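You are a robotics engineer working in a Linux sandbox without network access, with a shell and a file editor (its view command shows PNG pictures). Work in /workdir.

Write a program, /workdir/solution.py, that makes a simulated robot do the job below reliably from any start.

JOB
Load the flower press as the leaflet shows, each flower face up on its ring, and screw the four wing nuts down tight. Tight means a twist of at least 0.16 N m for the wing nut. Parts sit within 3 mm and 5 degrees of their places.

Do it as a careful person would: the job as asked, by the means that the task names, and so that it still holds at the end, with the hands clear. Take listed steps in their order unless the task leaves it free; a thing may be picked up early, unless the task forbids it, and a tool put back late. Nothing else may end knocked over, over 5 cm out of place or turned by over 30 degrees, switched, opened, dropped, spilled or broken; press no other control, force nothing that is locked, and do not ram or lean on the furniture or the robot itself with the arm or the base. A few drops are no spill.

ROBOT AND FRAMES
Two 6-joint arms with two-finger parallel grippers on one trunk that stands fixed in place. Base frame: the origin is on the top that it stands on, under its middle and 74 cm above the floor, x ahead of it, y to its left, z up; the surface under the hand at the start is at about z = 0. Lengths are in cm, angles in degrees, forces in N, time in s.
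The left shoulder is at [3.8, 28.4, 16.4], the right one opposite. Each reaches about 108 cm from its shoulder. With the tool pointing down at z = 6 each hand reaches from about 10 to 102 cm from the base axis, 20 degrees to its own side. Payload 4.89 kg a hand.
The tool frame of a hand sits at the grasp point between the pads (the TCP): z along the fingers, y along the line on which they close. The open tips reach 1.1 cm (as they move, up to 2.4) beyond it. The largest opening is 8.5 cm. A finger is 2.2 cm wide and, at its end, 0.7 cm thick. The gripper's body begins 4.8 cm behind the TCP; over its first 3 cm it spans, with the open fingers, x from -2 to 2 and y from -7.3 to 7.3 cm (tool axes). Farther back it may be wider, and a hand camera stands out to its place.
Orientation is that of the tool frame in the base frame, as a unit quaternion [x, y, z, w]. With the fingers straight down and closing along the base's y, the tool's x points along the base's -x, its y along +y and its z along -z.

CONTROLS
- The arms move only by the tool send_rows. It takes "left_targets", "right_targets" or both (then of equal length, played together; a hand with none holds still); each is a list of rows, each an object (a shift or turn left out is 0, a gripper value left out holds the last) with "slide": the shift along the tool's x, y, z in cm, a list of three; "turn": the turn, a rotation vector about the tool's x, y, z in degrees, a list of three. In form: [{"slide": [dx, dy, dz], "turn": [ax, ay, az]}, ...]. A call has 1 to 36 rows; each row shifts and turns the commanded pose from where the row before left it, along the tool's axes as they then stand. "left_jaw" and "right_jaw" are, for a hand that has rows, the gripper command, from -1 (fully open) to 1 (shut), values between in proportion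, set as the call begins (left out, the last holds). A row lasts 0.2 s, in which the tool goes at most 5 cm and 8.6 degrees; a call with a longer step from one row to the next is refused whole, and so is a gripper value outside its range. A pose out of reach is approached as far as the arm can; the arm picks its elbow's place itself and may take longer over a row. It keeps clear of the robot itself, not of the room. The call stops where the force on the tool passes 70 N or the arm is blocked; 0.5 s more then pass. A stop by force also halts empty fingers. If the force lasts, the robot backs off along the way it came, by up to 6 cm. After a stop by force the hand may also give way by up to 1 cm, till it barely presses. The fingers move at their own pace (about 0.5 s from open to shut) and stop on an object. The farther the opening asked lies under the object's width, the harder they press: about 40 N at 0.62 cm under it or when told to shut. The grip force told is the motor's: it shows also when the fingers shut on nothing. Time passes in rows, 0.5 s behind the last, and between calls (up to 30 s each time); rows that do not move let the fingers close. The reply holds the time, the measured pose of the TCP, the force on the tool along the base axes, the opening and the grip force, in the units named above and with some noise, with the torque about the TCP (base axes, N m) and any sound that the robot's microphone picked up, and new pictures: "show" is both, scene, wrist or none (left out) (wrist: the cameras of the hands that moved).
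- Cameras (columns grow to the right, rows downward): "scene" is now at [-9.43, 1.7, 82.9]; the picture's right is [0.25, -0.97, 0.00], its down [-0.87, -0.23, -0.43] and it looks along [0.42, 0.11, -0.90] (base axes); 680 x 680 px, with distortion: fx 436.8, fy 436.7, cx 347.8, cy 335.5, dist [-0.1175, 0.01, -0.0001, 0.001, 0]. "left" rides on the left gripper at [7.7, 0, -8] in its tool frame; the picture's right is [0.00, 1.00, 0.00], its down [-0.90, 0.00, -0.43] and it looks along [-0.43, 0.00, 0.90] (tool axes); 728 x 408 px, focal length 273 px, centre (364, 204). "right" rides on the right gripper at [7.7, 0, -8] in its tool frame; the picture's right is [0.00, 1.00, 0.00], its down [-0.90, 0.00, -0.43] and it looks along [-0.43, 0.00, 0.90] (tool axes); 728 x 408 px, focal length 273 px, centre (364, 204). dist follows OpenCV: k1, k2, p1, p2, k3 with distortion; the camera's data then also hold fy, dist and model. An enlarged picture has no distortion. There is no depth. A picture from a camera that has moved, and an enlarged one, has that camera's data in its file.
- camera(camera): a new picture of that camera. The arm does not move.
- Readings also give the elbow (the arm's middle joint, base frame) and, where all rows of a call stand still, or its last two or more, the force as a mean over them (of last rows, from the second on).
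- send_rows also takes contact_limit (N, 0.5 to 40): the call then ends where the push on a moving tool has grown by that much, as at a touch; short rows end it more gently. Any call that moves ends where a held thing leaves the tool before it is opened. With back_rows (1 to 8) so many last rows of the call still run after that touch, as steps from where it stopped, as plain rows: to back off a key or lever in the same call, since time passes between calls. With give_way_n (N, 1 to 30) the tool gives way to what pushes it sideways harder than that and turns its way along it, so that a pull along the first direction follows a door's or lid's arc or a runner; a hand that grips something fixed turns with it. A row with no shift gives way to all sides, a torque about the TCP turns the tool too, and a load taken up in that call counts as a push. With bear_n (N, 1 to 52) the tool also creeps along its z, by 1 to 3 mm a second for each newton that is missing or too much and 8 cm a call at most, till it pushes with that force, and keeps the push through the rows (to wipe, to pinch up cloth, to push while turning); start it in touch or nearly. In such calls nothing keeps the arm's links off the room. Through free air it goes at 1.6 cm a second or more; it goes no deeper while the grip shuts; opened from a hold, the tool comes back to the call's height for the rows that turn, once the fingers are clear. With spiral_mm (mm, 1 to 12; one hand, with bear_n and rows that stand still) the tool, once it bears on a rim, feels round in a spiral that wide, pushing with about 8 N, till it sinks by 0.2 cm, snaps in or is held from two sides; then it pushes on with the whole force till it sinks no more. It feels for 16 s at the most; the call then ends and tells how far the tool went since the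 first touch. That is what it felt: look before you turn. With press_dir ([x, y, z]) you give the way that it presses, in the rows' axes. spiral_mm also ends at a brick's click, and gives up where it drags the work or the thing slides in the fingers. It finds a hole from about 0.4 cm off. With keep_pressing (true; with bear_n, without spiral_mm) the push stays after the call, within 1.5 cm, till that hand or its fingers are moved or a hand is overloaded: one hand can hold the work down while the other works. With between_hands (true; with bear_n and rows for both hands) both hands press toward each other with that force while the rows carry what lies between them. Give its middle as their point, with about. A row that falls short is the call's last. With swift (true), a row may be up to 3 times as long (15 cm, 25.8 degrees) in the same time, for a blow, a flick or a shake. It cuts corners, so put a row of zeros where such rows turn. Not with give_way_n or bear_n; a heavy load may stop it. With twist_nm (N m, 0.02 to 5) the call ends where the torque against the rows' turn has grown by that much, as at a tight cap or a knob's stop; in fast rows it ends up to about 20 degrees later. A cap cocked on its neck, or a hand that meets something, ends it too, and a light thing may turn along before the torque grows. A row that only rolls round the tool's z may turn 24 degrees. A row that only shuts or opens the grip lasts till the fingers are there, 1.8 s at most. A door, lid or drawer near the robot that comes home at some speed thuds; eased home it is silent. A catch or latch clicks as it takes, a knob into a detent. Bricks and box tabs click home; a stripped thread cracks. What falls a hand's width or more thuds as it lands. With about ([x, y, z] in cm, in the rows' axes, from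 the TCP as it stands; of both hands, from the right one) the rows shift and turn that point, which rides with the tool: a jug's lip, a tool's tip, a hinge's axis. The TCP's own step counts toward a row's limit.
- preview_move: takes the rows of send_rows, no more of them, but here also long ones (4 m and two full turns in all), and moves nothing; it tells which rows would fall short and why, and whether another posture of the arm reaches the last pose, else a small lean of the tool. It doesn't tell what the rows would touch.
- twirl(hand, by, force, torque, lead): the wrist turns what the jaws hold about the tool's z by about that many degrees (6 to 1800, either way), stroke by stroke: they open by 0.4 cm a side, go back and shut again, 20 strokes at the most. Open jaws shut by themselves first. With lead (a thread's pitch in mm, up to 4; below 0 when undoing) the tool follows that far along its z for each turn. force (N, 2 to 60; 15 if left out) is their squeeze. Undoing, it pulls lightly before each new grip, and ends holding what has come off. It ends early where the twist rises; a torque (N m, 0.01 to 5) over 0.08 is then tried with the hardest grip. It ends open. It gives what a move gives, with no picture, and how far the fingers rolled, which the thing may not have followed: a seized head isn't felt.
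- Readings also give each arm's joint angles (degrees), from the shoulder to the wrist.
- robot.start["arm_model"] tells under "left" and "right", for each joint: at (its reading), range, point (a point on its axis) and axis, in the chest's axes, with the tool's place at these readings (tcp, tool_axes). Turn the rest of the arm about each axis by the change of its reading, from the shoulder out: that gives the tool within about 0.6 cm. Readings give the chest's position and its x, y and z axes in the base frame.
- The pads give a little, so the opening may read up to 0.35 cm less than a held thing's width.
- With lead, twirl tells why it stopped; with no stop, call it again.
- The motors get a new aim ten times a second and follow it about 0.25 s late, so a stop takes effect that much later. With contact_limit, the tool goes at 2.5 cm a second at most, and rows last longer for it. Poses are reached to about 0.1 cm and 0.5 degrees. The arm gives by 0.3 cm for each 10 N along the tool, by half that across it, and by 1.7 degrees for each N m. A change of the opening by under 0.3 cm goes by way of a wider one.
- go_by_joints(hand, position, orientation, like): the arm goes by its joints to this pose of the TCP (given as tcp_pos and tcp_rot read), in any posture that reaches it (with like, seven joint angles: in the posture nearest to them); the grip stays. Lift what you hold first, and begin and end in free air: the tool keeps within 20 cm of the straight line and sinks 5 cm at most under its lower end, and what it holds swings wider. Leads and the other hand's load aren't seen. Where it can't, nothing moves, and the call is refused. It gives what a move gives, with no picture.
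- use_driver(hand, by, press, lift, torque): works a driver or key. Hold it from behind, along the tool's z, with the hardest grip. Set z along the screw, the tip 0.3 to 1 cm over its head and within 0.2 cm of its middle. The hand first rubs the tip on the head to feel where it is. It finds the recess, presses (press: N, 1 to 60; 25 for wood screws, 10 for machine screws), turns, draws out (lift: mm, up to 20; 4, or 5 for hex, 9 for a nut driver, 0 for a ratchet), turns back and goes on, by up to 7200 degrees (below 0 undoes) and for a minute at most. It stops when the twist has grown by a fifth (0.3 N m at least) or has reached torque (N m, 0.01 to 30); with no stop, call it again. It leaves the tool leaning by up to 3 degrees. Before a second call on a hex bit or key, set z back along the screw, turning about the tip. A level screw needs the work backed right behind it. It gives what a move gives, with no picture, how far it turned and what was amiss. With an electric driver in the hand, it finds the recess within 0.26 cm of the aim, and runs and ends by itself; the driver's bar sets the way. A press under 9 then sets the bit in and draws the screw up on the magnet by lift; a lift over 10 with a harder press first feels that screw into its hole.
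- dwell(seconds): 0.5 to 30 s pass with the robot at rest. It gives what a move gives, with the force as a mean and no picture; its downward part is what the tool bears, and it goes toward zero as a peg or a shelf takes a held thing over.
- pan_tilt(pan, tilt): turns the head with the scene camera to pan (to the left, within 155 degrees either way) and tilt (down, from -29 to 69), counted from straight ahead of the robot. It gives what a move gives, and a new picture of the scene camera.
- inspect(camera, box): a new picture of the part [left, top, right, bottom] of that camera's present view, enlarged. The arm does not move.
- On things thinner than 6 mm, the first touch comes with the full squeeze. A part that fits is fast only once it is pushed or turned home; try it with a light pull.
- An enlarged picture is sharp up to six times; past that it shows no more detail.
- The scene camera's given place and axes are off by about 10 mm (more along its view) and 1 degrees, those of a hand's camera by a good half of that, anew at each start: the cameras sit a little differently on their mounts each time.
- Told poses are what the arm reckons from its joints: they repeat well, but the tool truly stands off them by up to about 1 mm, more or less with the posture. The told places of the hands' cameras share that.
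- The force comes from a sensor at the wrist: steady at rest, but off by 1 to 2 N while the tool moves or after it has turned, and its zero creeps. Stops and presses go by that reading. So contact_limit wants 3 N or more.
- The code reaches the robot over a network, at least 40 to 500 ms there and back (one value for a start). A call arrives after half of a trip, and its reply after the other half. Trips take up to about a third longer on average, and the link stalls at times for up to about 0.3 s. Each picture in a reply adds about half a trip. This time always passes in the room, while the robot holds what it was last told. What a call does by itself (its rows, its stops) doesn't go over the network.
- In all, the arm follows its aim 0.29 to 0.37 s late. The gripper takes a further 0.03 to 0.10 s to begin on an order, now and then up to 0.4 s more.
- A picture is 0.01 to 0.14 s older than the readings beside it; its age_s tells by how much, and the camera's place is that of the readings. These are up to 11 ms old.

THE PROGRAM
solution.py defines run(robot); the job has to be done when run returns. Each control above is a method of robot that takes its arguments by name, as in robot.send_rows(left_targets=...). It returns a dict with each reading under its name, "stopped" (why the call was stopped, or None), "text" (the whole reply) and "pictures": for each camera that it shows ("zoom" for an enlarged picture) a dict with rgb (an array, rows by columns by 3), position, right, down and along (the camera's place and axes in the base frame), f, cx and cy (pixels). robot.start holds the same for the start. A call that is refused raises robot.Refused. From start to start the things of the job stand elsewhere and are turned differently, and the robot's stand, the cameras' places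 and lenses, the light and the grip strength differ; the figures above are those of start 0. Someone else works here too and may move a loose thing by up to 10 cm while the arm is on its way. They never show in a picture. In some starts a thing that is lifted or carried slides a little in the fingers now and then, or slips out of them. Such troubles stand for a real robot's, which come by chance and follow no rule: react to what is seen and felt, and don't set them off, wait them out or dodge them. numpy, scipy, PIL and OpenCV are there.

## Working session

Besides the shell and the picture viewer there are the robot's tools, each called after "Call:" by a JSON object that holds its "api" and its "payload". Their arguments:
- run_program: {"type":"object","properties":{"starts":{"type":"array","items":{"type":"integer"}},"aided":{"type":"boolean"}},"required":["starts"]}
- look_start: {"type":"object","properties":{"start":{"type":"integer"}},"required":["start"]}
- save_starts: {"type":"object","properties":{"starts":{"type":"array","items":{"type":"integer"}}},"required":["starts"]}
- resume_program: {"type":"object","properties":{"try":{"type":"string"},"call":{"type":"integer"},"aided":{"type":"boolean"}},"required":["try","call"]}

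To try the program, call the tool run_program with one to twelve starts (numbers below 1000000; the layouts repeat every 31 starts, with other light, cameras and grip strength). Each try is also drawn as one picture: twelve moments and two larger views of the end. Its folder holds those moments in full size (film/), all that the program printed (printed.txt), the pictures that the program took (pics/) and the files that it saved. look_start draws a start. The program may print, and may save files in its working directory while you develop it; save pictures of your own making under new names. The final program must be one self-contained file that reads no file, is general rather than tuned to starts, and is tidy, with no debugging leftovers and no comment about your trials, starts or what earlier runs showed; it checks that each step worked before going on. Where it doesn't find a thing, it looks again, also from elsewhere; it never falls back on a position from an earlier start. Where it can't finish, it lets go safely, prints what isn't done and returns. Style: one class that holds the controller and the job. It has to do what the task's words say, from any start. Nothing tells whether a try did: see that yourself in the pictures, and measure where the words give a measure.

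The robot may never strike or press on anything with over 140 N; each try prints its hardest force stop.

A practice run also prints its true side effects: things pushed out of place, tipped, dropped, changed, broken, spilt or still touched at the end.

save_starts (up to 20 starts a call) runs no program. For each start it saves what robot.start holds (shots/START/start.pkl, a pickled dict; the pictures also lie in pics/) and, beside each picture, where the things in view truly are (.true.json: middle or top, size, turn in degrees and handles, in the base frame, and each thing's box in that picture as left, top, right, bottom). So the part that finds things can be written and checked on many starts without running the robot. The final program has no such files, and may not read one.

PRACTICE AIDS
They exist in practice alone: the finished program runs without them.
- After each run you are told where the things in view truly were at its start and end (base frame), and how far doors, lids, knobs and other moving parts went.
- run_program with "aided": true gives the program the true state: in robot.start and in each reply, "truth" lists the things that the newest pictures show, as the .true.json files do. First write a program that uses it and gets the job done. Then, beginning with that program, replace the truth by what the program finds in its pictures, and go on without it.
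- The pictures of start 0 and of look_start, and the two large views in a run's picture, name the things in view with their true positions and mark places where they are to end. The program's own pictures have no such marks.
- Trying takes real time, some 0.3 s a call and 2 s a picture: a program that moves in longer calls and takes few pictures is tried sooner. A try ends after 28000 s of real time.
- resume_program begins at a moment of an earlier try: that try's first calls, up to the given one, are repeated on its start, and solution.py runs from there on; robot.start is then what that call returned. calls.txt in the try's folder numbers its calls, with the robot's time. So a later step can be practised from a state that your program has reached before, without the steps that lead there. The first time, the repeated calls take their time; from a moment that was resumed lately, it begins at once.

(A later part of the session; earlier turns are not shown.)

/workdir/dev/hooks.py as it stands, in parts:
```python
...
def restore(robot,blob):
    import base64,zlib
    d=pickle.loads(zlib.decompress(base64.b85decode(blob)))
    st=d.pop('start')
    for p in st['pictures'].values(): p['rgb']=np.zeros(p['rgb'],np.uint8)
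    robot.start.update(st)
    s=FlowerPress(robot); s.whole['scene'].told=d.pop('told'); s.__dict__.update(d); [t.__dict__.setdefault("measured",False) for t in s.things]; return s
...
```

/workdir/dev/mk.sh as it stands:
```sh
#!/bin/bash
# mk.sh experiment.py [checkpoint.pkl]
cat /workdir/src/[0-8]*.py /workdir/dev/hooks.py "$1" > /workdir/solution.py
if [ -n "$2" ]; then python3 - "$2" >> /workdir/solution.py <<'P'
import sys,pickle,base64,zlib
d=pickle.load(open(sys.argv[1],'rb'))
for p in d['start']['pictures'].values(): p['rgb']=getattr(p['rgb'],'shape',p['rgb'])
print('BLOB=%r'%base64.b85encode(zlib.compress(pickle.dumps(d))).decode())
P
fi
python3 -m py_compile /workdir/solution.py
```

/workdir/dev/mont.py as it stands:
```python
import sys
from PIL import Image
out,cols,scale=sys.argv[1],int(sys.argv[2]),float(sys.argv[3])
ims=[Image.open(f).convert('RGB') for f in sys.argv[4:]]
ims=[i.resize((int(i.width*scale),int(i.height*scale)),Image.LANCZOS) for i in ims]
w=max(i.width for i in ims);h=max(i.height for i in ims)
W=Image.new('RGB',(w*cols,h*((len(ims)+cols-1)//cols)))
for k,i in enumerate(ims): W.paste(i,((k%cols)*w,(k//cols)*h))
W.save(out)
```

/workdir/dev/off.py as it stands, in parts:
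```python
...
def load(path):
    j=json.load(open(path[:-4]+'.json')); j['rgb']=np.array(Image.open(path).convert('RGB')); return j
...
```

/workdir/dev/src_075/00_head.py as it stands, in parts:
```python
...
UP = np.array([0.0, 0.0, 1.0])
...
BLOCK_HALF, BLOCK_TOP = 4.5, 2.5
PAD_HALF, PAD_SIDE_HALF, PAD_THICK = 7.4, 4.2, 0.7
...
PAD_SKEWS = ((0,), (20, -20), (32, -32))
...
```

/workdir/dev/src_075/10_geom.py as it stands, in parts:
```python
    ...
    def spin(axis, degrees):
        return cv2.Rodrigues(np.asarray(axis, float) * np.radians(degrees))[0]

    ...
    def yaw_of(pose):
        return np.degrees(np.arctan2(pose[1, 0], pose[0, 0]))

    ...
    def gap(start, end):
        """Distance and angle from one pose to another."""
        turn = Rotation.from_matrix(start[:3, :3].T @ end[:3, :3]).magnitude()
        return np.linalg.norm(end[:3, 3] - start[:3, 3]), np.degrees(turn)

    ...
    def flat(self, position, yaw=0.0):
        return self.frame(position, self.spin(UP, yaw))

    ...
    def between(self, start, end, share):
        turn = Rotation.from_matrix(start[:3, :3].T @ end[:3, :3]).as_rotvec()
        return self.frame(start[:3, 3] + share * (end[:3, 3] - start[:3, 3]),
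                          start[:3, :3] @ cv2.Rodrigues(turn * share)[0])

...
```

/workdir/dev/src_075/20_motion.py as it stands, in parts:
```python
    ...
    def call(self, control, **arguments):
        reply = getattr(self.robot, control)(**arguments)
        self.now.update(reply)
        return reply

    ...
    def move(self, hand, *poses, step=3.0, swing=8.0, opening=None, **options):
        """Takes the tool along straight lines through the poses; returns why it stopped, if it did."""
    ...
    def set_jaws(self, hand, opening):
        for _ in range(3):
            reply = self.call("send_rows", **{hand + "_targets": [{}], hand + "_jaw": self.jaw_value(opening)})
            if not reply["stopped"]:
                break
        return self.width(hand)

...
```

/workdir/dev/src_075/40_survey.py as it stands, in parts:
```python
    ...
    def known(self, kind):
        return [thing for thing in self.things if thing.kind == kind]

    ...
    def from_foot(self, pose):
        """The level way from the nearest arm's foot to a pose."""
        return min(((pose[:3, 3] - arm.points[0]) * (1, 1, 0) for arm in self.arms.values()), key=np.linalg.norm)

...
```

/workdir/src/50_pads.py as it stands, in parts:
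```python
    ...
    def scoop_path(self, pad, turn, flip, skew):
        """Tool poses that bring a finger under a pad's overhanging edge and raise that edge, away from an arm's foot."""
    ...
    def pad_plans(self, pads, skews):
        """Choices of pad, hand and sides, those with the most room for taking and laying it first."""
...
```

```bash
cd /workdir && ls runs/073_start27/*.pkl && cat > dev/d1.py <<'E'
def run(robot):
    s=restore(robot,BLOB); hand='left'
    def tr(tag):
        rep=s.call('camera',camera='left')
        pads=[t for t in rep['truth'] if 'pad' in t['name'] and t['centre'][1]>38]
        print(tag,'tcp',s.now['left_tcp_pos'],'F',s.now['left_wrist_force'],'w',s.now['left_width'],s.now['left_finger_force'],[(t['centre'],t['yaw'],t.get('tilt')) for t in pads])
        return pads[0]
    t=tr('start'); print(t, s.arms['left'].points[0])
    pose=s.flat((*t['centre'][:2],BLOCK_TOP+PAD_THICK),t['yaw'])
    best=min(((turn,flip,skew) for turn in (0,90,180,270) for flip in (1,-1) for skew in (0,20,-20,32,-32)),key=lambda c:sum(s.gap(s.scoop_path(pose,*c)[0],s.pose(hand))))
    path=s.scoop_path(pose,*best); print(best,s.gap(path[0],s.pose(hand)), s.from_foot(pose))
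    for p in path: print(p[:3,3])
    print(s.move(hand,*path[:2],contact_limit=10)); tr('outside')
    print(s.move(hand,path[2],step=0.8,contact_limit=8)); tr('under')
    print(s.move(hand,*path[3:-1],step=1.3,swing=4)); tr('raised')
    s.set_jaws(hand,0); tr('shut')
    print(s.move(hand,path[-1],step=1.5)); tr('lifted')
def main(): pass
E
dev/mk.sh dev/d1.py runs/073_start27/ck_s1_*.pkl
```

```text
runs/073_start27/ck_s1_100.pkl
```

Call:
{"api": "resume_program", "payload": {"try": "075_start1019", "call": 282, "aided": true}}

```text
start 1019: the program ran to its end; ended at 339 s after 11 calls; force stops 0; side effects: none; picture: runs/076_start1019/film.png
truly, at the start (base frame, cm): blotter pad middle [13.3, 21.7, 2.9], turned -99.0 degrees; blotter pad middle [21.8, 44.0, 2.9], turned -91.0 degrees; blotter pad middle [50.9, 31.6, 2.9], turned -99.0 degrees; daisy head middle [39.8, 9.4, 2.3], turned -91.0 degrees; daisy head middle [39.7, 2.2, 2.3], turned -91.0 degrees; daisy head middle [39.7, -5.0, 2.3], turned -91.0 degrees; daisy head middle [39.6, -12.2, 2.3], turned -91.0 degrees; gerbera head middle [39.5, -20.2, 2.3], turned -91.0 degrees; press top board middle [24.7, -9.6, 4.6], turned -105.0 degrees; washer middle [9.3, -25.0, 1.9], turned -98.0 degrees; washer middle [14.3, -25.7, 1.9], turned -98.0 degrees; washer middle [19.2, -26.4, 1.9], turned -98.0 degrees; washer middle [24.2, -27.1, 1.9], turned -98.0 degrees; wing nut middle [35.2, -26.9, 1.0], turned 172.0 degrees; wing nut middle [23.4, -42.3, 1.0], turned -148.0 degrees; wing nut middle [36.2, -40.1, 1.0], turned -130.0 degrees
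truly, at the end (base frame, cm): blotter pad middle [25.5, 8.0, 2.2], turned -90.0 degrees; blotter pad middle [20.3, 46.9, 2.9], turned -64.0 degrees; blotter pad middle [50.9, 31.6, 2.9], turned -99.0 degrees; daisy head middle [22.5, 5.1, 2.8], turned -166.0 degrees; daisy head middle [28.4, 10.9, 2.8], turned 179.0 degrees; daisy head middle [28.3, 5.1, 2.8], turned -76.0 degrees; daisy head middle [22.5, 10.9, 2.8], turned -76.0 degrees; gerbera head middle [39.5, -20.2, 2.3], turned -91.0 degrees; press top board middle [24.7, -9.6, 4.6], turned -105.0 degrees; washer middle [9.3, -25.0, 1.9], turned -98.0 degrees; washer middle [14.3, -25.7, 1.9], turned -98.0 degrees; washer middle [19.2, -26.4, 1.9], turned -98.0 degrees; washer middle [24.2, -27.1, 1.9], turned -98.0 degrees; wing nut middle [35.2, -26.9, 1.0], turned 172.0 degrees; wing nut middle [23.4, -42.3, 1.0], turned -148.0 degrees; wing nut middle [36.2, -40.1, 1.0], turned -130.0 degrees
start tcp [21.51, 35.17, 8.66] F [-0.6, 4.3, -4.1] w 4.0 0.2 [([21.8, 44.0, 2.9], -91.0, 0)]
{'name': 'blotter pad', 'centre': [21.8, 44.0, 2.9], 'size': [14.8, 14.8, 0.7], 'yaw': -91.0, 'tilt': 0, 'foot_top_z': [2.5, 3.2]} [ 6.02 41.98 16.4 ]
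(180, 1, 0) (np.float64(0.16508477288773715), np.float64(0.2385311489843276)) [15.78  2.02 -0.  ]
[21.65 35.17  8.75]
[21.65 35.17  3.75]
[21.69 37.87  3.75]
[21.69 37.96  4.39]
[22.89 38.2   5.5 ]
[23.69 38.74  7.02]
[23.7  39.22  8.46]
[24.67 38.35 12.46]
None
outside tcp [21.64, 35.14, 3.75] F [0.2, 0.4, 1.1] w 4.0 0.0 [([21.8, 44.0, 2.9], -91.0, 0)]
None
under tcp [21.71, 37.83, 3.74] F [1.0, -0.6, -0.9] w 4.0 0.0 [([21.8, 44.0, 2.9], -91.0, 0)]
None
raised tcp [23.64, 39.17, 8.52] F [-1.1, 0.0, -2.3] w 4.0 0.0 [([20.3, 46.9, 2.9], -64.0, 0)]
shut tcp [23.63, 39.16, 8.51] F [-0.6, 0.4, -2.0] w 0.0 31.3 [([20.3, 46.9, 2.9], -64.0, 0)]
None
lifted tcp [24.69, 38.42, 12.47] F [-0.2, -0.2, -1.3] w 0.0 31.1 [([20.3, 46.9, 2.9], -64.0, 0)]
```

```bash
cd /workdir && cp dev/solution_075.py solution.py
```

```text
(no output)
```

```bash
cd /workdir && grep -l CLEAR_OF_FOOT dev/*.py | head; for f in $(grep -l CLEAR_OF_FOOT dev/e*.py); do echo "== $f"; grep -n -B2 -A14 CLEAR_OF_FOOT $f | cut -c1-170 | head -70; done; grep -l "pad did not come along\|does not get under\|did not get to" runs/0[5-7]*/printed.txt
```

```text
dev/solution_075.py
runs/066_start22/printed.txt
runs/072_start27/printed.txt
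runs/074_start8/printed.txt
runs/075_start1008/printed.txt
runs/075_start1019/printed.txt
```

```bash
cd /workdir && ls runs/076_start1019/pics | tail -14; python3 dev/mont.py /tmp/m.png 3 0.7 $(ls runs/076_start1019/pics/*_left.png | tail -6)
```

```text
319_zoom.json
319_zoom.png
320_left.json
320_left.png
322_left.json
322_left.png
324_left.json
324_left.png
326_left.json
326_left.png
329_left.json
329_left.png
331_left.json
331_left.png
```

View /tmp/m.png

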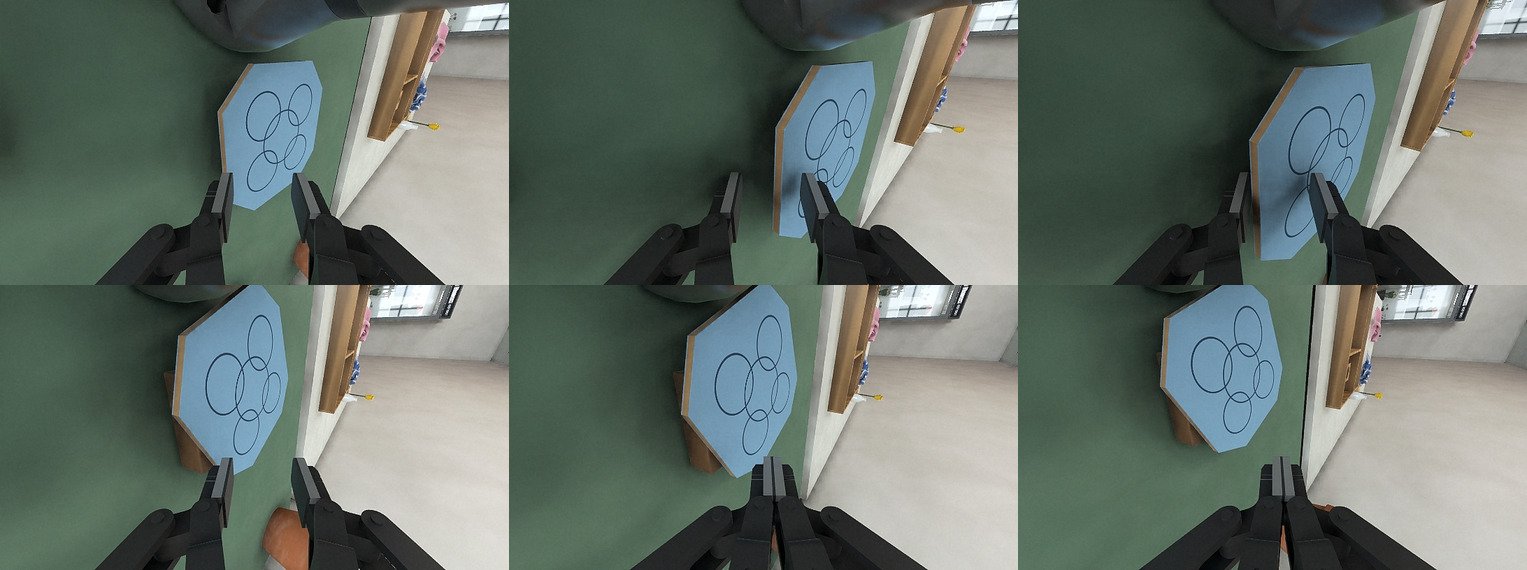

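```bash
cd /workdir && python3 - <<'E'
s=open('dev/d1.py').read()
s=s.replace("""    print(s.move(hand,*path[3:-1],step=1.3,swing=4)); tr('raised')
""","""    for a,b in zip(path[2:-2],path[3:-1]):
        for k in (0.5,1):
            s.move(hand,s.between(a,b,k),step=1.3,swing=4); tr('raise')
""").replace("; print(t, s.arms['left'].points[0])","").replace("    for p in path: print(p[:3,3])\n","")
open('dev/d2.py','w').write(s)
E
dev/mk.sh dev/d2.py runs/073_start27/ck_s1_*.pkl; cat > /tmp/plans.py <<'E'
import sys,glob,pickle,zlib,base64,time,os
os.chdir('/tmp')
src=''.join(open(f).read() for f in sorted(glob.glob('/workdir/src/[0-8]*.py')))+open('/workdir/dev/hooks.py').read()
exec(src)
for ck in sys.argv[1:]:
    d=pickle.load(open(ck,'rb'))
    n=int(ck.split('_start')[1].split('/')[0])
    st=pickle.load(open(f'/workdir/shots/{n%31}/start.pkl','rb'))
    R=SimpleNamespace(start=st,Refused=Exception)
    blob=base64.b85encode(zlib.compress(pickle.dumps(d))).decode()
    s=restore(R,blob)
    for pad in s.known('pad'):
        out=s.from_foot(pad.pose); r=np.linalg.norm(out)
        print(n,'pad',pad.pose[:2,3],'foot',round(r,1))
        if r<20:
            for skews in PAD_SKEWS:
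                seen=set()
                for p in s.pad_plans([pad],skews):
                    key=(p.hand,p.turn,p.flip,p.skew)
                    if key in seen: continue
                    seen.add(key)
                    d_=s.spin(UP,s.yaw_of(pad.pose)+p.turn)[:,0]
                    print('    ',key,'merit',round(p.merit,2),'toward foot',round(-d_@out/r,2))
E
ls runs/07[2-4]*/ck_s1*; python3 /tmp/plans.py /workdir/runs/073_start27/ck_s1_*.pkl /workdir/runs/073_start6/ck_s1_*.pkl /workdir/runs/074_start8/ck_s1_*.pkl 2>&1 | tail -70
```

```text
runs/072_start26/ck_s10_684.pkl
runs/072_start26/ck_s11_840.pkl
runs/072_start26/ck_s12_996.pkl
runs/072_start26/ck_s13_1173.pkl
runs/072_start26/ck_s14_1352.pkl
runs/072_start26/ck_s1_100.pkl
runs/072_start27/ck_s1_100.pkl
runs/072_start28/ck_s10_675.pkl
runs/072_start28/ck_s11_824.pkl
runs/072_start28/ck_s12_965.pkl
runs/072_start28/ck_s13_1087.pkl
runs/072_start28/ck_s14_1270.pkl
runs/072_start28/ck_s1_100.pkl
runs/072_start29/ck_s1_100.pkl
runs/072_start30/ck_s10_671.pkl
runs/072_start30/ck_s11_825.pkl
runs/072_start30/ck_s12_958.pkl
runs/072_start30/ck_s13_1082.pkl
runs/072_start30/ck_s14_1250.pkl
runs/072_start30/ck_s1_96.pkl
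runs/072_start49/ck_s10_640.pkl
runs/072_start49/ck_s11_906.pkl
runs/072_start49/ck_s12_1165.pkl
runs/072_start49/ck_s13_1435.pkl
runs/072_start49/ck_s14_1581.pkl
runs/072_start49/ck_s1_96.pkl
runs/072_start50/ck_s10_722.pkl
runs/072_start50/ck_s11_972.pkl
runs/072_start50/ck_s12_1197.pkl
runs/072_start50/ck_s13_1461.pkl
runs/072_start50/ck_s14_1632.pkl
runs/072_start50/ck_s1_96.pkl
runs/072_start51/ck_s10_732.pkl
runs/072_start51/ck_s11_886.pkl
runs/072_start51/ck_s12_1045.pkl
runs/072_start51/ck_s13_1181.pkl
runs/072_start51/ck_s14_1374.pkl
runs/072_start51/ck_s1_96.pkl
runs/072_start52/ck_s10_750.pkl
runs/072_start52/ck_s11_1012.pkl
runs/072_start52/ck_s12_1288.pkl
runs/072_start52/ck_s13_1575.pkl
runs/072_start52/ck_s14_1745.pkl
runs/072_start52/ck_s1_100.pkl
runs/072_start54/ck_s10_649.pkl
runs/072_start54/ck_s11_829.pkl
runs/072_start54/ck_s12_979.pkl
runs/072_start54/ck_s13_1177.pkl
runs/072_start54/ck_s14_1536.pkl
runs/072_start54/ck_s1_92.pkl
runs/073_start12/ck_s1_100.pkl
runs/073_start2/ck_s1_100.pkl
runs/073_start27/ck_s1_100.pkl
runs/073_start29/ck_s1_100.pkl
runs/073_start53/ck_s1_100.pkl
runs/073_start6/ck_s1_100.pkl
Traceback (most recent call last):
  File "/tmp/plans.py", line 8, in <module>
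    st=pickle.load(open(f'/workdir/shots/{n%31}/start.pkl','rb'))
                   ~~~~^^^^^^^^^^^^^^^^^^^^^^^^^^^^^^^^^^^^^^^^^
FileNotFoundError: [Errno 2] No such file or directory: '/workdir/shots/27/start.pkl'
```

Call:
{"api": "resume_program", "payload": {"try": "075_start1019", "call": 282, "aided": true}}

```text
start 1019: the program ran to its end; ended at 346 s after 25 calls; force stops 0; side effects: press pad1 is still touched; picture: runs/077_start1019/film.png
truly, at the start (base frame, cm): blotter pad middle [13.3, 21.7, 2.9], turned -99.0 degrees; blotter pad middle [21.8, 44.0, 2.9], turned -91.0 degrees; blotter pad middle [50.9, 31.6, 2.9], turned -99.0 degrees; daisy head middle [39.8, 9.4, 2.3], turned -91.0 degrees; daisy head middle [39.7, 2.2, 2.3], turned -91.0 degrees; daisy head middle [39.7, -5.0, 2.3], turned -91.0 degrees; daisy head middle [39.6, -12.2, 2.3], turned -91.0 degrees; gerbera head middle [39.5, -20.2, 2.3], turned -91.0 degrees; press top board middle [24.7, -9.6, 4.6], turned -105.0 degrees; washer middle [9.3, -25.0, 1.9], turned -98.0 degrees; washer middle [14.3, -25.7, 1.9], turned -98.0 degrees; washer middle [19.2, -26.4, 1.9], turned -98.0 degrees; washer middle [24.2, -27.1, 1.9], turned -98.0 degrees; wing nut middle [35.2, -26.9, 1.0], turned 172.0 degrees; wing nut middle [23.4, -42.3, 1.0], turned -148.0 degrees; wing nut middle [36.2, -40.1, 1.0], turned -130.0 degrees
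truly, at the end (base frame, cm): blotter pad middle [25.5, 8.0, 2.2], turned -90.0 degrees; blotter pad middle [23.6, 45.9, 7.6], turned -86.0 degrees; blotter pad middle [50.9, 31.6, 2.9], turned -99.0 degrees; daisy head middle [22.5, 5.1, 2.8], turned -166.0 degrees; daisy head middle [28.4, 10.9, 2.8], turned 179.0 degrees; daisy head middle [28.3, 5.1, 2.8], turned -76.0 degrees; daisy head middle [22.5, 10.9, 2.8], turned -76.0 degrees; gerbera head middle [39.5, -20.2, 2.3], turned -91.0 degrees; press top board middle [24.7, -9.6, 4.6], turned -105.0 degrees; washer middle [9.3, -25.0, 1.9], turned -98.0 degrees; washer middle [14.3, -25.7, 1.9], turned -98.0 degrees; washer middle [19.2, -26.4, 1.9], turned -98.0 degrees; washer middle [24.2, -27.1, 1.9], turned -98.0 degrees; wing nut middle [35.2, -26.9, 1.0], turned 172.0 degrees; wing nut middle [23.4, -42.3, 1.0], turned -148.0 degrees; wing nut middle [36.2, -40.1, 1.0], turned -130.0 degrees
start tcp [21.51, 35.17, 8.66] F [-0.6, 4.3, -4.1] w 4.0 0.2 [([21.8, 44.0, 2.9], -91.0, 0)]
(180, 1, 0) (np.float64(0.16508477288773715), np.float64(0.2385311489843276)) [15.78  2.02 -0.  ]
None
outside tcp [21.64, 35.14, 3.75] F [0.2, 0.4, 1.1] w 4.0 0.0 [([21.8, 44.0, 2.9], -91.0, 0)]
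None
under tcp [21.71, 37.83, 3.74] F [1.0, -0.7, -0.6] w 4.0 0.0 [([21.8, 44.0, 2.9], -91.0, 0)]
raise tcp [21.63, 37.89, 4.09] F [0.6, -0.4, -0.9] w 4.0 0.0 [([21.8, 44.0, 2.9], -91.0, 0)]
raise tcp [21.76, 37.99, 4.4] F [-0.7, -0.3, -1.3] w 4.0 0.0 [([21.8, 44.1, 2.9], -91.0, 1)]
raise tcp [22.24, 38.03, 4.97] F [0.5, 0.7, -1.4] w 4.0 0.2 [([22.0, 44.3, 3.2], -88.0, 4)]
raise tcp [22.89, 38.2, 5.48] F [0.2, -1.1, -1.3] w 4.0 0.4 [([22.1, 44.7, 3.5], -85.0, 7)]
raise tcp [23.27, 38.47, 6.27] F [-0.7, 0.2, -1.7] w 4.0 0.2 [([22.1, 45.1, 3.9], -82.0, 12)]
raise tcp [23.73, 38.81, 7.0] F [-0.8, 1.0, -1.3] w 4.0 0.4 [([22.0, 45.5, 4.3], -79.0, 16)]
raise tcp [23.74, 38.97, 7.75] F [-0.2, 0.5, -1.4] w 4.0 0.2 [([21.8, 45.8, 4.6], -78.0, 21)]
raise tcp [23.69, 39.23, 8.49] F [-0.2, 0.4, -2.2] w 4.0 0.1 [([21.3, 46.2, 4.8], -75.0, 26)]
shut tcp [23.74, 39.23, 8.37] F [2.2, -1.2, -2.9] w 2.12 41.1 [([20.9, 46.7, 4.7], -71.0, 29)]
None
lifted tcp [24.65, 38.39, 12.53] F [0.3, 0.6, -2.1] w 0.72 40.7 [([23.6, 45.9, 7.6], -86.0, 34)]
```

```bash
cd /workdir && cp dev/solution_075.py solution.py; python3 - <<'E'
import json,glob,pickle,numpy as np
for n in range(31):
    st=pickle.load(open(f'/workdir/shots/{n}/start.pkl','rb'))
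    pads={}
    for f in glob.glob(f'/workdir/shots/{n}/**/*.true.json',recursive=True):
        d=json.load(open(f)); d=d if isinstance(d,list) else d.get('things',d)
        for t in d:
            if 'pad' in t['name']: pads[tuple(t.get('centre') or t.get('middle'))]=t.get('yaw')
    feet=[np.array(st['arm_model'][h][0]['point'] if isinstance(st['arm_model'][h],list) else st['arm_model'][h]['joints'][0]['point'])[:2] for h in ('left','right')]
    print(n,sorted(round(min(np.linalg.norm(np.array(p[:2])-f) for f in feet),1).item() for p in pads))
E
```

```text
Traceback (most recent call last):
  File "<stdin>", line 9, in <module>
KeyError: 'joints'
```

```bash
cd /workdir && ls shots | tr '\n' ' '; sed -n 181,200p solution.py; sed -i "s#open(f'/workdir/shots/{n%31}/start.pkl','rb')#open(sorted(glob.glob('/workdir/shots/*/start.pkl'))[0],'rb')#" /tmp/plans.py; timeout 100 python3 /tmp/plans.py /workdir/runs/073_start27/ck_s1_*.pkl /workdir/runs/073_start6/ck_s1_*.pkl 2>&1 | tail -70
sed 's/^def run(robot):/CLEAR_OF_FOOT=0\ndef run(robot):/' dev/d2.py > dev/d3.py; dev/mk.sh dev/d3.py runs/073_start27/ck_s1_*.pkl
```

```text
0 1 10 11 12 13 14 15 16 17 18 19 2 20 21 22 23 24 25 3 4 5 6 7 8 9     # ---------------------------------------------------------- kinematics

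    def read_arm(self, hand):
        model = self.robot.start["arm_model"][hand]
        real = [i for i, axis in enumerate(model["axis"]) if any(axis)]
        chest = self.frame(self.now["chest position"], np.array(self.now["chest axes"]).T)
        axes = np.array(model["axis"])[real] @ chest[:3, :3].T
        axes /= np.linalg.norm(axes, axis=1, keepdims=True)
        points = self.apply(chest, np.array(model["point"])[real])
        tool_axes = Rotation.from_matrix(np.array(model["tool_axes"]).T).as_matrix()
        tool = chest @ self.frame(model["tcp"], tool_axes)
        wrist = points[5] + axes[5] * (axes[5] @ (points[4] - points[5]))
        elbow_cap = points[2] + axes[1] * (axes[1] @ (points[1] - points[2]))
        outward = (points[4] - points[3]) / np.linalg.norm(points[4] - points[3])
        onward = (wrist - points[4]) / np.linalg.norm(wrist - points[4])
        links = [(0, points[0], points[1] + 0.1 * (points[1] - points[0]), 6.5),
                 (1, points[1], elbow_cap, 6.0), (2, points[2], points[3], 4.5),
                 (3, points[3] - 4 * outward, points[4], 4.2), (4, points[4] - 4 * onward, wrist, 4.2),
                 (5, wrist - 4 * tool[:3, 2], tool[:3, 3] - 11.5 * tool[:3, 2], 4.0)]
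        return SimpleNamespace(real=real, at=np.array(model["at"])[real], axes=axes, points=points, tool=tool,
27 pad [21.74 44.01] foot 15.9
     ('left', 180, -1, 0) merit 1.14 toward foot 0.99
     ('left', 180, 1, 0) merit 1.14 toward foot 0.99
     ('left', 90, -1, 0) merit -0.14 toward foot -0.15
     ('left', 90, 1, 0) merit -0.14 toward foot -0.15
     ('left', 270, 1, 0) merit -0.16 toward foot 0.15
     ('left', 270, -1, 0) merit -0.17 toward foot 0.15
     ('left', 180, -1, -20) merit 1.28 toward foot 0.99
     ('left', 180, 1, -20) merit 1.28 toward foot 0.99
     ('left', 180, -1, 20) merit 1.2 toward foot 0.99
     ('left', 180, 1, 20) merit 1.2 toward foot 0.99
     ('right', 180, -1, -20) merit 1.17 toward foot 0.99
     ('right', 180, 1, -20) merit 1.17 toward foot 0.99
     ('left', 90, -1, 20) merit 1.12 toward foot -0.15
     ('left', 90, 1, 20) merit 1.12 toward foot -0.15
     ('left', 270, 1, -20) merit 1.01 toward foot 0.15
     ('left', 270, -1, -20) merit 1.01 toward foot 0.15
     ('left', 180, -1, -32) merit 1.26 toward foot 0.99
     ('left', 180, 1, -32) merit 1.26 toward foot 0.99
     ('left', 180, -1, 32) merit 1.25 toward foot 0.99
     ('left', 180, 1, 32) merit 1.25 toward foot 0.99
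     ('right', 180, 1, -32) merit 1.24 toward foot 0.99
     ('left', 90, -1, 32) merit 1.11 toward foot -0.15
     ('left', 90, 1, 32) merit 1.11 toward foot -0.15
     ('left', 270, 1, -32) merit 1.02 toward foot 0.15
     ('left', 270, -1, -32) merit 1.02 toward foot 0.15
27 pad [50.91 31.53] foot 46.1
27 pad [13.26 21.71] foot 21.5
6 pad [43.57 34.19] foot 38.4
6 pad [17.04 20.93] foot 23.8
6 pad [22.06 45.61] foot 16.5
     ('left', 180, -1, 0) merit 1.11 toward foot 0.32
     ('left', 180, 1, 0) merit 0.99 toward foot 0.32
     ('left', 90, 1, 0) merit 0.89 toward foot 0.95
     ('left', 90, -1, 0) merit 0.89 toward foot 0.95
     ('left', 180, -1, -20) merit 1.19 toward foot 0.32
     ('left', 180, 1, -20) merit 1.02 toward foot 0.32
     ('left', 90, 1, 20) merit 0.88 toward foot 0.95
     ('left', 90, -1, 20) merit 0.88 toward foot 0.95
     ('right', 90, 1, -20) merit 0.03 toward foot 0.95
     ('right', 90, -1, -20) merit 0.03 toward foot 0.95
     ('left', 90, -1, -20) merit 0.02 toward foot 0.95
     ('left', 90, 1, -20) merit 0.02 toward foot 0.95
     ('left', 0, -1, 20) merit -0.38 toward foot -0.32
     ('left', 0, 1, 20) merit -0.38 toward foot -0.32
     ('left', 180, -1, -32) merit 1.21 toward foot 0.32
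     ('left', 180, 1, -32) merit 1.04 toward foot 0.32
     ('left', 90, 1, 32) merit 0.97 toward foot 0.95
     ('left', 90, -1, 32) merit 0.97 toward foot 0.95
     ('left', 0, -1, 32) merit 0.23 toward foot -0.32
     ('left', 0, 1, 32) merit 0.23 toward foot -0.32
     ('left', 90, -1, -32) merit -0.38 toward foot 0.95
     ('left', 90, 1, -32) merit -0.38 toward foot 0.95
     ('right', 90, 1, -32) merit -0.41 toward foot 0.95
```

Call:
{"api": "resume_program", "payload": {"try": "075_start1019", "call": 282, "aided": true}}

```text
start 1019: the program ran to its end; ended at 347 s after 25 calls; force stops 1, the hardest at 99 N; side effects: press pad1 is still touched; picture: runs/078_start1019/film.png
truly, at the start (base frame, cm): blotter pad middle [13.3, 21.7, 2.9], turned -99.0 degrees; blotter pad middle [21.8, 44.0, 2.9], turned -91.0 degrees; blotter pad middle [50.9, 31.6, 2.9], turned -99.0 degrees; daisy head middle [39.8, 9.4, 2.3], turned -91.0 degrees; daisy head middle [39.7, 2.2, 2.3], turned -91.0 degrees; daisy head middle [39.7, -5.0, 2.3], turned -91.0 degrees; daisy head middle [39.6, -12.2, 2.3], turned -91.0 degrees; gerbera head middle [39.5, -20.2, 2.3], turned -91.0 degrees; press top board middle [24.7, -9.6, 4.6], turned -105.0 degrees; washer middle [9.3, -25.0, 1.9], turned -98.0 degrees; washer middle [14.3, -25.7, 1.9], turned -98.0 degrees; washer middle [19.2, -26.4, 1.9], turned -98.0 degrees; washer middle [24.2, -27.1, 1.9], turned -98.0 degrees; wing nut middle [35.2, -26.9, 1.0], turned 172.0 degrees; wing nut middle [23.4, -42.3, 1.0], turned -148.0 degrees; wing nut middle [36.2, -40.1, 1.0], turned -130.0 degrees
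truly, at the end (base frame, cm): blotter pad middle [25.5, 8.0, 2.2], turned -90.0 degrees; blotter pad middle [18.9, 47.1, 4.7], turned -71.0 degrees; blotter pad middle [50.9, 31.6, 2.9], turned -99.0 degrees; daisy head middle [22.5, 5.1, 2.8], turned -166.0 degrees; daisy head middle [28.4, 10.9, 2.8], turned 179.0 degrees; daisy head middle [28.3, 5.1, 2.8], turned -76.0 degrees; daisy head middle [22.5, 10.9, 2.8], turned -76.0 degrees; gerbera head middle [39.5, -20.2, 2.3], turned -91.0 degrees; press top board middle [24.7, -9.6, 4.6], turned -105.0 degrees; washer middle [9.3, -25.0, 1.9], turned -98.0 degrees; washer middle [14.3, -25.7, 1.9], turned -98.0 degrees; washer middle [19.2, -26.4, 1.9], turned -98.0 degrees; washer middle [24.2, -27.1, 1.9], turned -98.0 degrees; wing nut middle [35.2, -26.9, 1.0], turned 172.0 degrees; wing nut middle [23.4, -42.3, 1.0], turned -148.0 degrees; wing nut middle [36.2, -40.1, 1.0], turned -130.0 degrees
start tcp [21.51, 35.17, 8.66] F [-0.6, 4.3, -4.1] w 4.0 0.2 [([21.8, 44.0, 2.9], -91.0, 0)]
(180, 1, 0) (np.float64(0.16508477288773715), np.float64(0.2385311489843276)) [15.78  2.02 -0.  ]
None
outside tcp [21.66, 35.15, 3.76] F [0.2, 0.4, 1.7] w 4.0 0.0 [([21.8, 44.0, 2.9], -91.0, 0)]
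None
under tcp [21.67, 37.86, 3.73] F [1.1, -0.4, -1.1] w 4.0 0.0 [([21.8, 44.0, 2.9], -91.0, 0)]
raise tcp [21.71, 37.92, 4.1] F [0.3, 0.2, -1.4] w 4.0 0.0 [([21.8, 44.0, 2.9], -91.0, 0)]
raise tcp [21.63, 37.89, 4.39] F [-1.2, 0.0, -1.8] w 4.0 0.0 [([21.8, 44.0, 2.9], -92.0, 1)]
raise tcp [21.71, 38.09, 4.98] F [0.7, 0.1, -2.0] w 4.0 0.2 [([21.7, 44.3, 3.3], -91.0, 5)]
raise tcp [21.72, 38.26, 5.45] F [-0.3, -0.9, -1.5] w 4.0 0.4 [([21.6, 44.6, 3.6], -90.0, 8)]
raise tcp [21.67, 38.52, 6.29] F [-0.2, 0.1, -1.9] w 4.0 0.2 [([21.3, 44.9, 4.1], -89.0, 16)]
raise tcp [21.77, 38.75, 7.04] F [-0.4, 0.5, -1.8] w 4.0 0.4 [([21.1, 45.3, 4.5], -87.0, 22)]
raise tcp [21.71, 39.05, 7.73] F [-0.9, 0.4, -2.4] w 4.0 0.1 [([19.2, 46.5, 3.7], -74.0, 24)]
raise tcp [21.71, 39.22, 8.42] F [0.0, 0.8, -2.8] w 4.05 0.4 [([18.4, 46.8, 5.1], -69.0, 36)]
shut tcp [21.82, 38.95, 8.09] F [6.7, -11.5, -19.0] w 2.4 40.6 [([18.7, 47.0, 4.8], -70.0, 32)]
stopped in row 3 (left hand): the force on the tool passed its limit at 99 N (the readings are from after the stop); the commanded pose is now the measured one
lifted tcp [21.83, 39.0, 8.29] F [11.5, -6.9, -22.7] w 2.25 40.7 [([18.8, 47.1, 4.8], -71.0, 32)]
```

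```bash
cd /workdir && cp dev/solution_075.py solution.py
```

```text
(no output)
```

```bash
cd /workdir && grep -n "failed_grips" solution.py; grep -n -B3 -A6 "failed_grips" src/*.py | sed -n 10,80p | cut -c1-190; cat runs/074_start8/printed.txt runs/066_start22/printed.txt; ls runs/075_start1008/pics | grep png | tr '\n' ' ' | cut -c1-1500
```

```text
100:        self.things, self.rail_places, self.failed_grips = [], [], []
1394:                failures = sum(np.dot(self.gap(path[-1], tried), (1, 0.1)) < 2 for tried in self.failed_grips)
1483:        self.failed_grips.append(plan.path[-1])
1486:            self.failed_grips.pop()
1513:        self.failed_grips.pop()
1635:            self.failed_grips.append(self.held.back[-1])
src/00_head.py-106-        self.load = {hand: NO_LOAD for hand in self.arms}
--
src/55_pick.py-56-                    continue
src/55_pick.py-57-                room = min(room, 1.5, *(self.slack(hand, pose) for pose in path[1:]))
src/55_pick.py-58-                roll = abs(self.wrap(yaw - self.heading(hand, thing.pose[:3, 3])))
src/55_pick.py:59:                failures = sum(np.dot(self.gap(path[-1], tried), (1, 0.1)) < 2 for tried in self.failed_grips)
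src/55_pick.py-60-                held = np.linalg.inv(path[-1]) @ thing.pose
src/55_pick.py-61-                topples = np.clip((self.righting(held, RIGHTING_LEANS[0])[1] - 36) / 8, 0, 2)
src/55_pick.py-62-                merit = room - self.gap(self.pose(hand), path[0])[0] / 200 - roll / 500 + lean / 60 - topples
src/55_pick.py-63-                plans.append(SimpleNamespace(merit=merit - failures - (grip != thing.kind) / 2, room=room - failures - topples,
src/55_pick.py-64-                                             thing=thing, hand=hand, grip=grip, yaw=yaw, lean=lean, path=path))
src/55_pick.py-65-        return sorted(plans, key=lambda plan: -plan.merit)
--
src/55_pick.py-149-        thing, hand, kind, grip = plan.thing, plan.hand, plan.thing.kind, GRIPS[plan.grip]
src/55_pick.py-150-        self.debug("pick", kind, hand, thing.pose[:3, 3], plan.grip, plan.yaw, plan.lean, plan.room, self.swing)
src/55_pick.py-151-        before = thing.pose
src/55_pick.py:152:        self.failed_grips.append(plan.path[-1])
src/55_pick.py-153-        self.locate(hand, thing, plan.grip, plan.yaw, plan.lean)
src/55_pick.py-154-        if before[:3, 2] @ thing.pose[:3, 2] < np.cos(np.radians(30 if self.fallen(before) else 15)):
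src/55_pick.py:155:            self.failed_grips.pop()
src/55_pick.py-156-            return False
src/55_pick.py-157-        yaw = plan.yaw + self.wrap(self.yaw_of(thing.pose) - self.yaw_of(before), 180) * (kind == "nut")
src/55_pick.py-158-        *_, ready, near, goal = self.way_in(plan.grip, thing.pose, yaw, plan.lean)
src/55_pick.py-159-        self.require(self.postures(hand, [ready, near, goal]) and self.in_reach(hand, [ready, near, goal]),
src/55_pick.py-160-                     f"a {kind} is out of reach")
src/55_pick.py-161-        self.set_jaws(hand, grip.width + 0.7 - plan.lean / 100)
--
src/55_pick.py-180-        if kind == "board" and thing.pose[2, 3] > BLOCK_TOP:
src/55_pick.py-181-            self.note("block", self.shifted(thing.pose, -BOARD_THICK * UP))
src/55_pick.py-182-        self.require(self.still_held(hand), f"the {kind} did not come along")
src/55_pick.py:183:        self.failed_grips.pop()
src/55_pick.py-184-        if kind == "washer" and not plan.lean and abs(thing.pose[2, 3] - WASHER_TOP) < 0.3:
src/55_pick.py-185-            self.rail_places.append(self.flat(thing.pose[:3, 3], yaw))
src/55_pick.py-186-        spots = [(x, y, -0.6) for x, y in product(np.linspace(-7.2, 7.2, 7), repeat=2)] if kind == "board" else [ORIGIN]
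src/55_pick.py-187-        radius = BOXES[kind][0][1][0] if len(spots) == 1 else 1.1
src/55_pick.py-188-        self.load[hand] = np.c_[self.apply(self.held.pose, spots), np.full(len(spots), radius)]
src/55_pick.py-189-        return True
--
src/55_pick.py-305-
src/55_pick.py-306-        yaw = self.first_with_way(hand, lambda: sorted(yaws, key=merit, reverse=True), path)
src/55_pick.py-307-        if yaw is None and self.held:
src/55_pick.py:308:            self.failed_grips.append(self.held.back[-1])
src/55_pick.py-309-        self.require(yaw is not None, f"the {hand} hand has no room at the place for a {kind}")
src/55_pick.py-310-        return yaw
src/55_pick.py-311-
src/55_pick.py-312-    def hold_over(self, hand, point, height):
src/55_pick.py-313-        """Brings the middle of the held part straight over a point, with the TCP at a height."""
src/55_pick.py-314-        position = np.array([*(point - self.pose(hand)[:3, :3] @ self.held.pose[:3, 3])[:2], height])
nut picked 0
FAILED the right hand did not get to [ 40. -14.   9.]: stopped in row 20 (right hand): the arm was blocked (hand on something outside); the commanded pose is now the measured one
Trying again: the washer has slipped out
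Trying again: the right hand did not get to [27. 14. 19.]: stopped in row 13 (right hand): the held thing left the tool; the commanded pose is now the measured one
Trying again: the washer has slipped out
Trying again: the washer has slipped out
Trying again: the washer did not come along
Trying again: the washer did not come along
Stopped: the washer did not come along. Not done: the washers, putting on the wing nuts, tightening wing nut 1, tightening wing nut 2, tightening wing nut 3, tightening wing nut 4.
000_left.png 000_right.png 000_scene.png 008_scene.png 013_zoom.png 018_zoom.png 022_zoom.png 027_zoom.png 032_zoom.png 037_zoom.png 041_zoom.png 046_zoom.png 051_right.png 056_right.png 061_right.png 068_zoom.png 073_zoom.png 078_zoom.png 083_zoom.png 087_zoom.png 092_zoom.png 096_zoom.png 101_zoom.png 106_left.png 1101_zoom.png 1106_zoom.png 1109_zoom.png 111_left.png 115_left.png 119_zoom.png 124_zoom.png 1276_zoom.png 1283_zoom.png 1286_zoom.png 133_zoom.png 137_zoom.png 143_zoom.png 147_zoom.png 152_zoom.png 155_zoom.png 165_zoom.png 171_zoom.png 180_zoom.png 184_zoom.png 187_zoom.png 198_zoom.png 204_zoom.png 216_zoom.png 220_zoom.png 223_zoom.png 232_zoom.png 237_zoom.png 249_zoom.png 253_zoom.png 257_zoom.png 265_zoom.png 271_zoom.png 282_zoom.png 286_zoom.png 295_zoom.png 299_zoom.png 304_zoom.png 308_zoom.png 312_zoom.png 316_zoom.png 326_zoom.png 331_zoom.png 340_zoom.png 344_zoom.png 354_left.png 358_zoom.png 366_left.png 371_zoom.png 379_left.png 383_zoom.png 392_zoom.png 395_zoom.png 401_zoom.png 405_zoom.png 408_zoom.png 415_zoom.png 419_zoom.png 428_zoom.png 434_zoom.png 437_zoom.png 446_zoom.png 450_zoom.png 453_zoom.png 463_zoom.png 468_zoom.png 471_zoom.png 479_zoom.png 483_zoom.png 486_zoom.png 496_zoom.png 500_zoom.png 503_zoom.png 511_zoom.png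 515_zoom.png 519_zoom.png 530_zoom.png 534_zoom.png 537_zoom.png 545_zoom.png 550_zoom.png 553_zoom.png 564_zoom.png 568_zoom.png 572_zoom.png 575_zoom.png 583_zoom.png 587_zoom.png 590_zoom.png 600_zoom.png 604_zo
```

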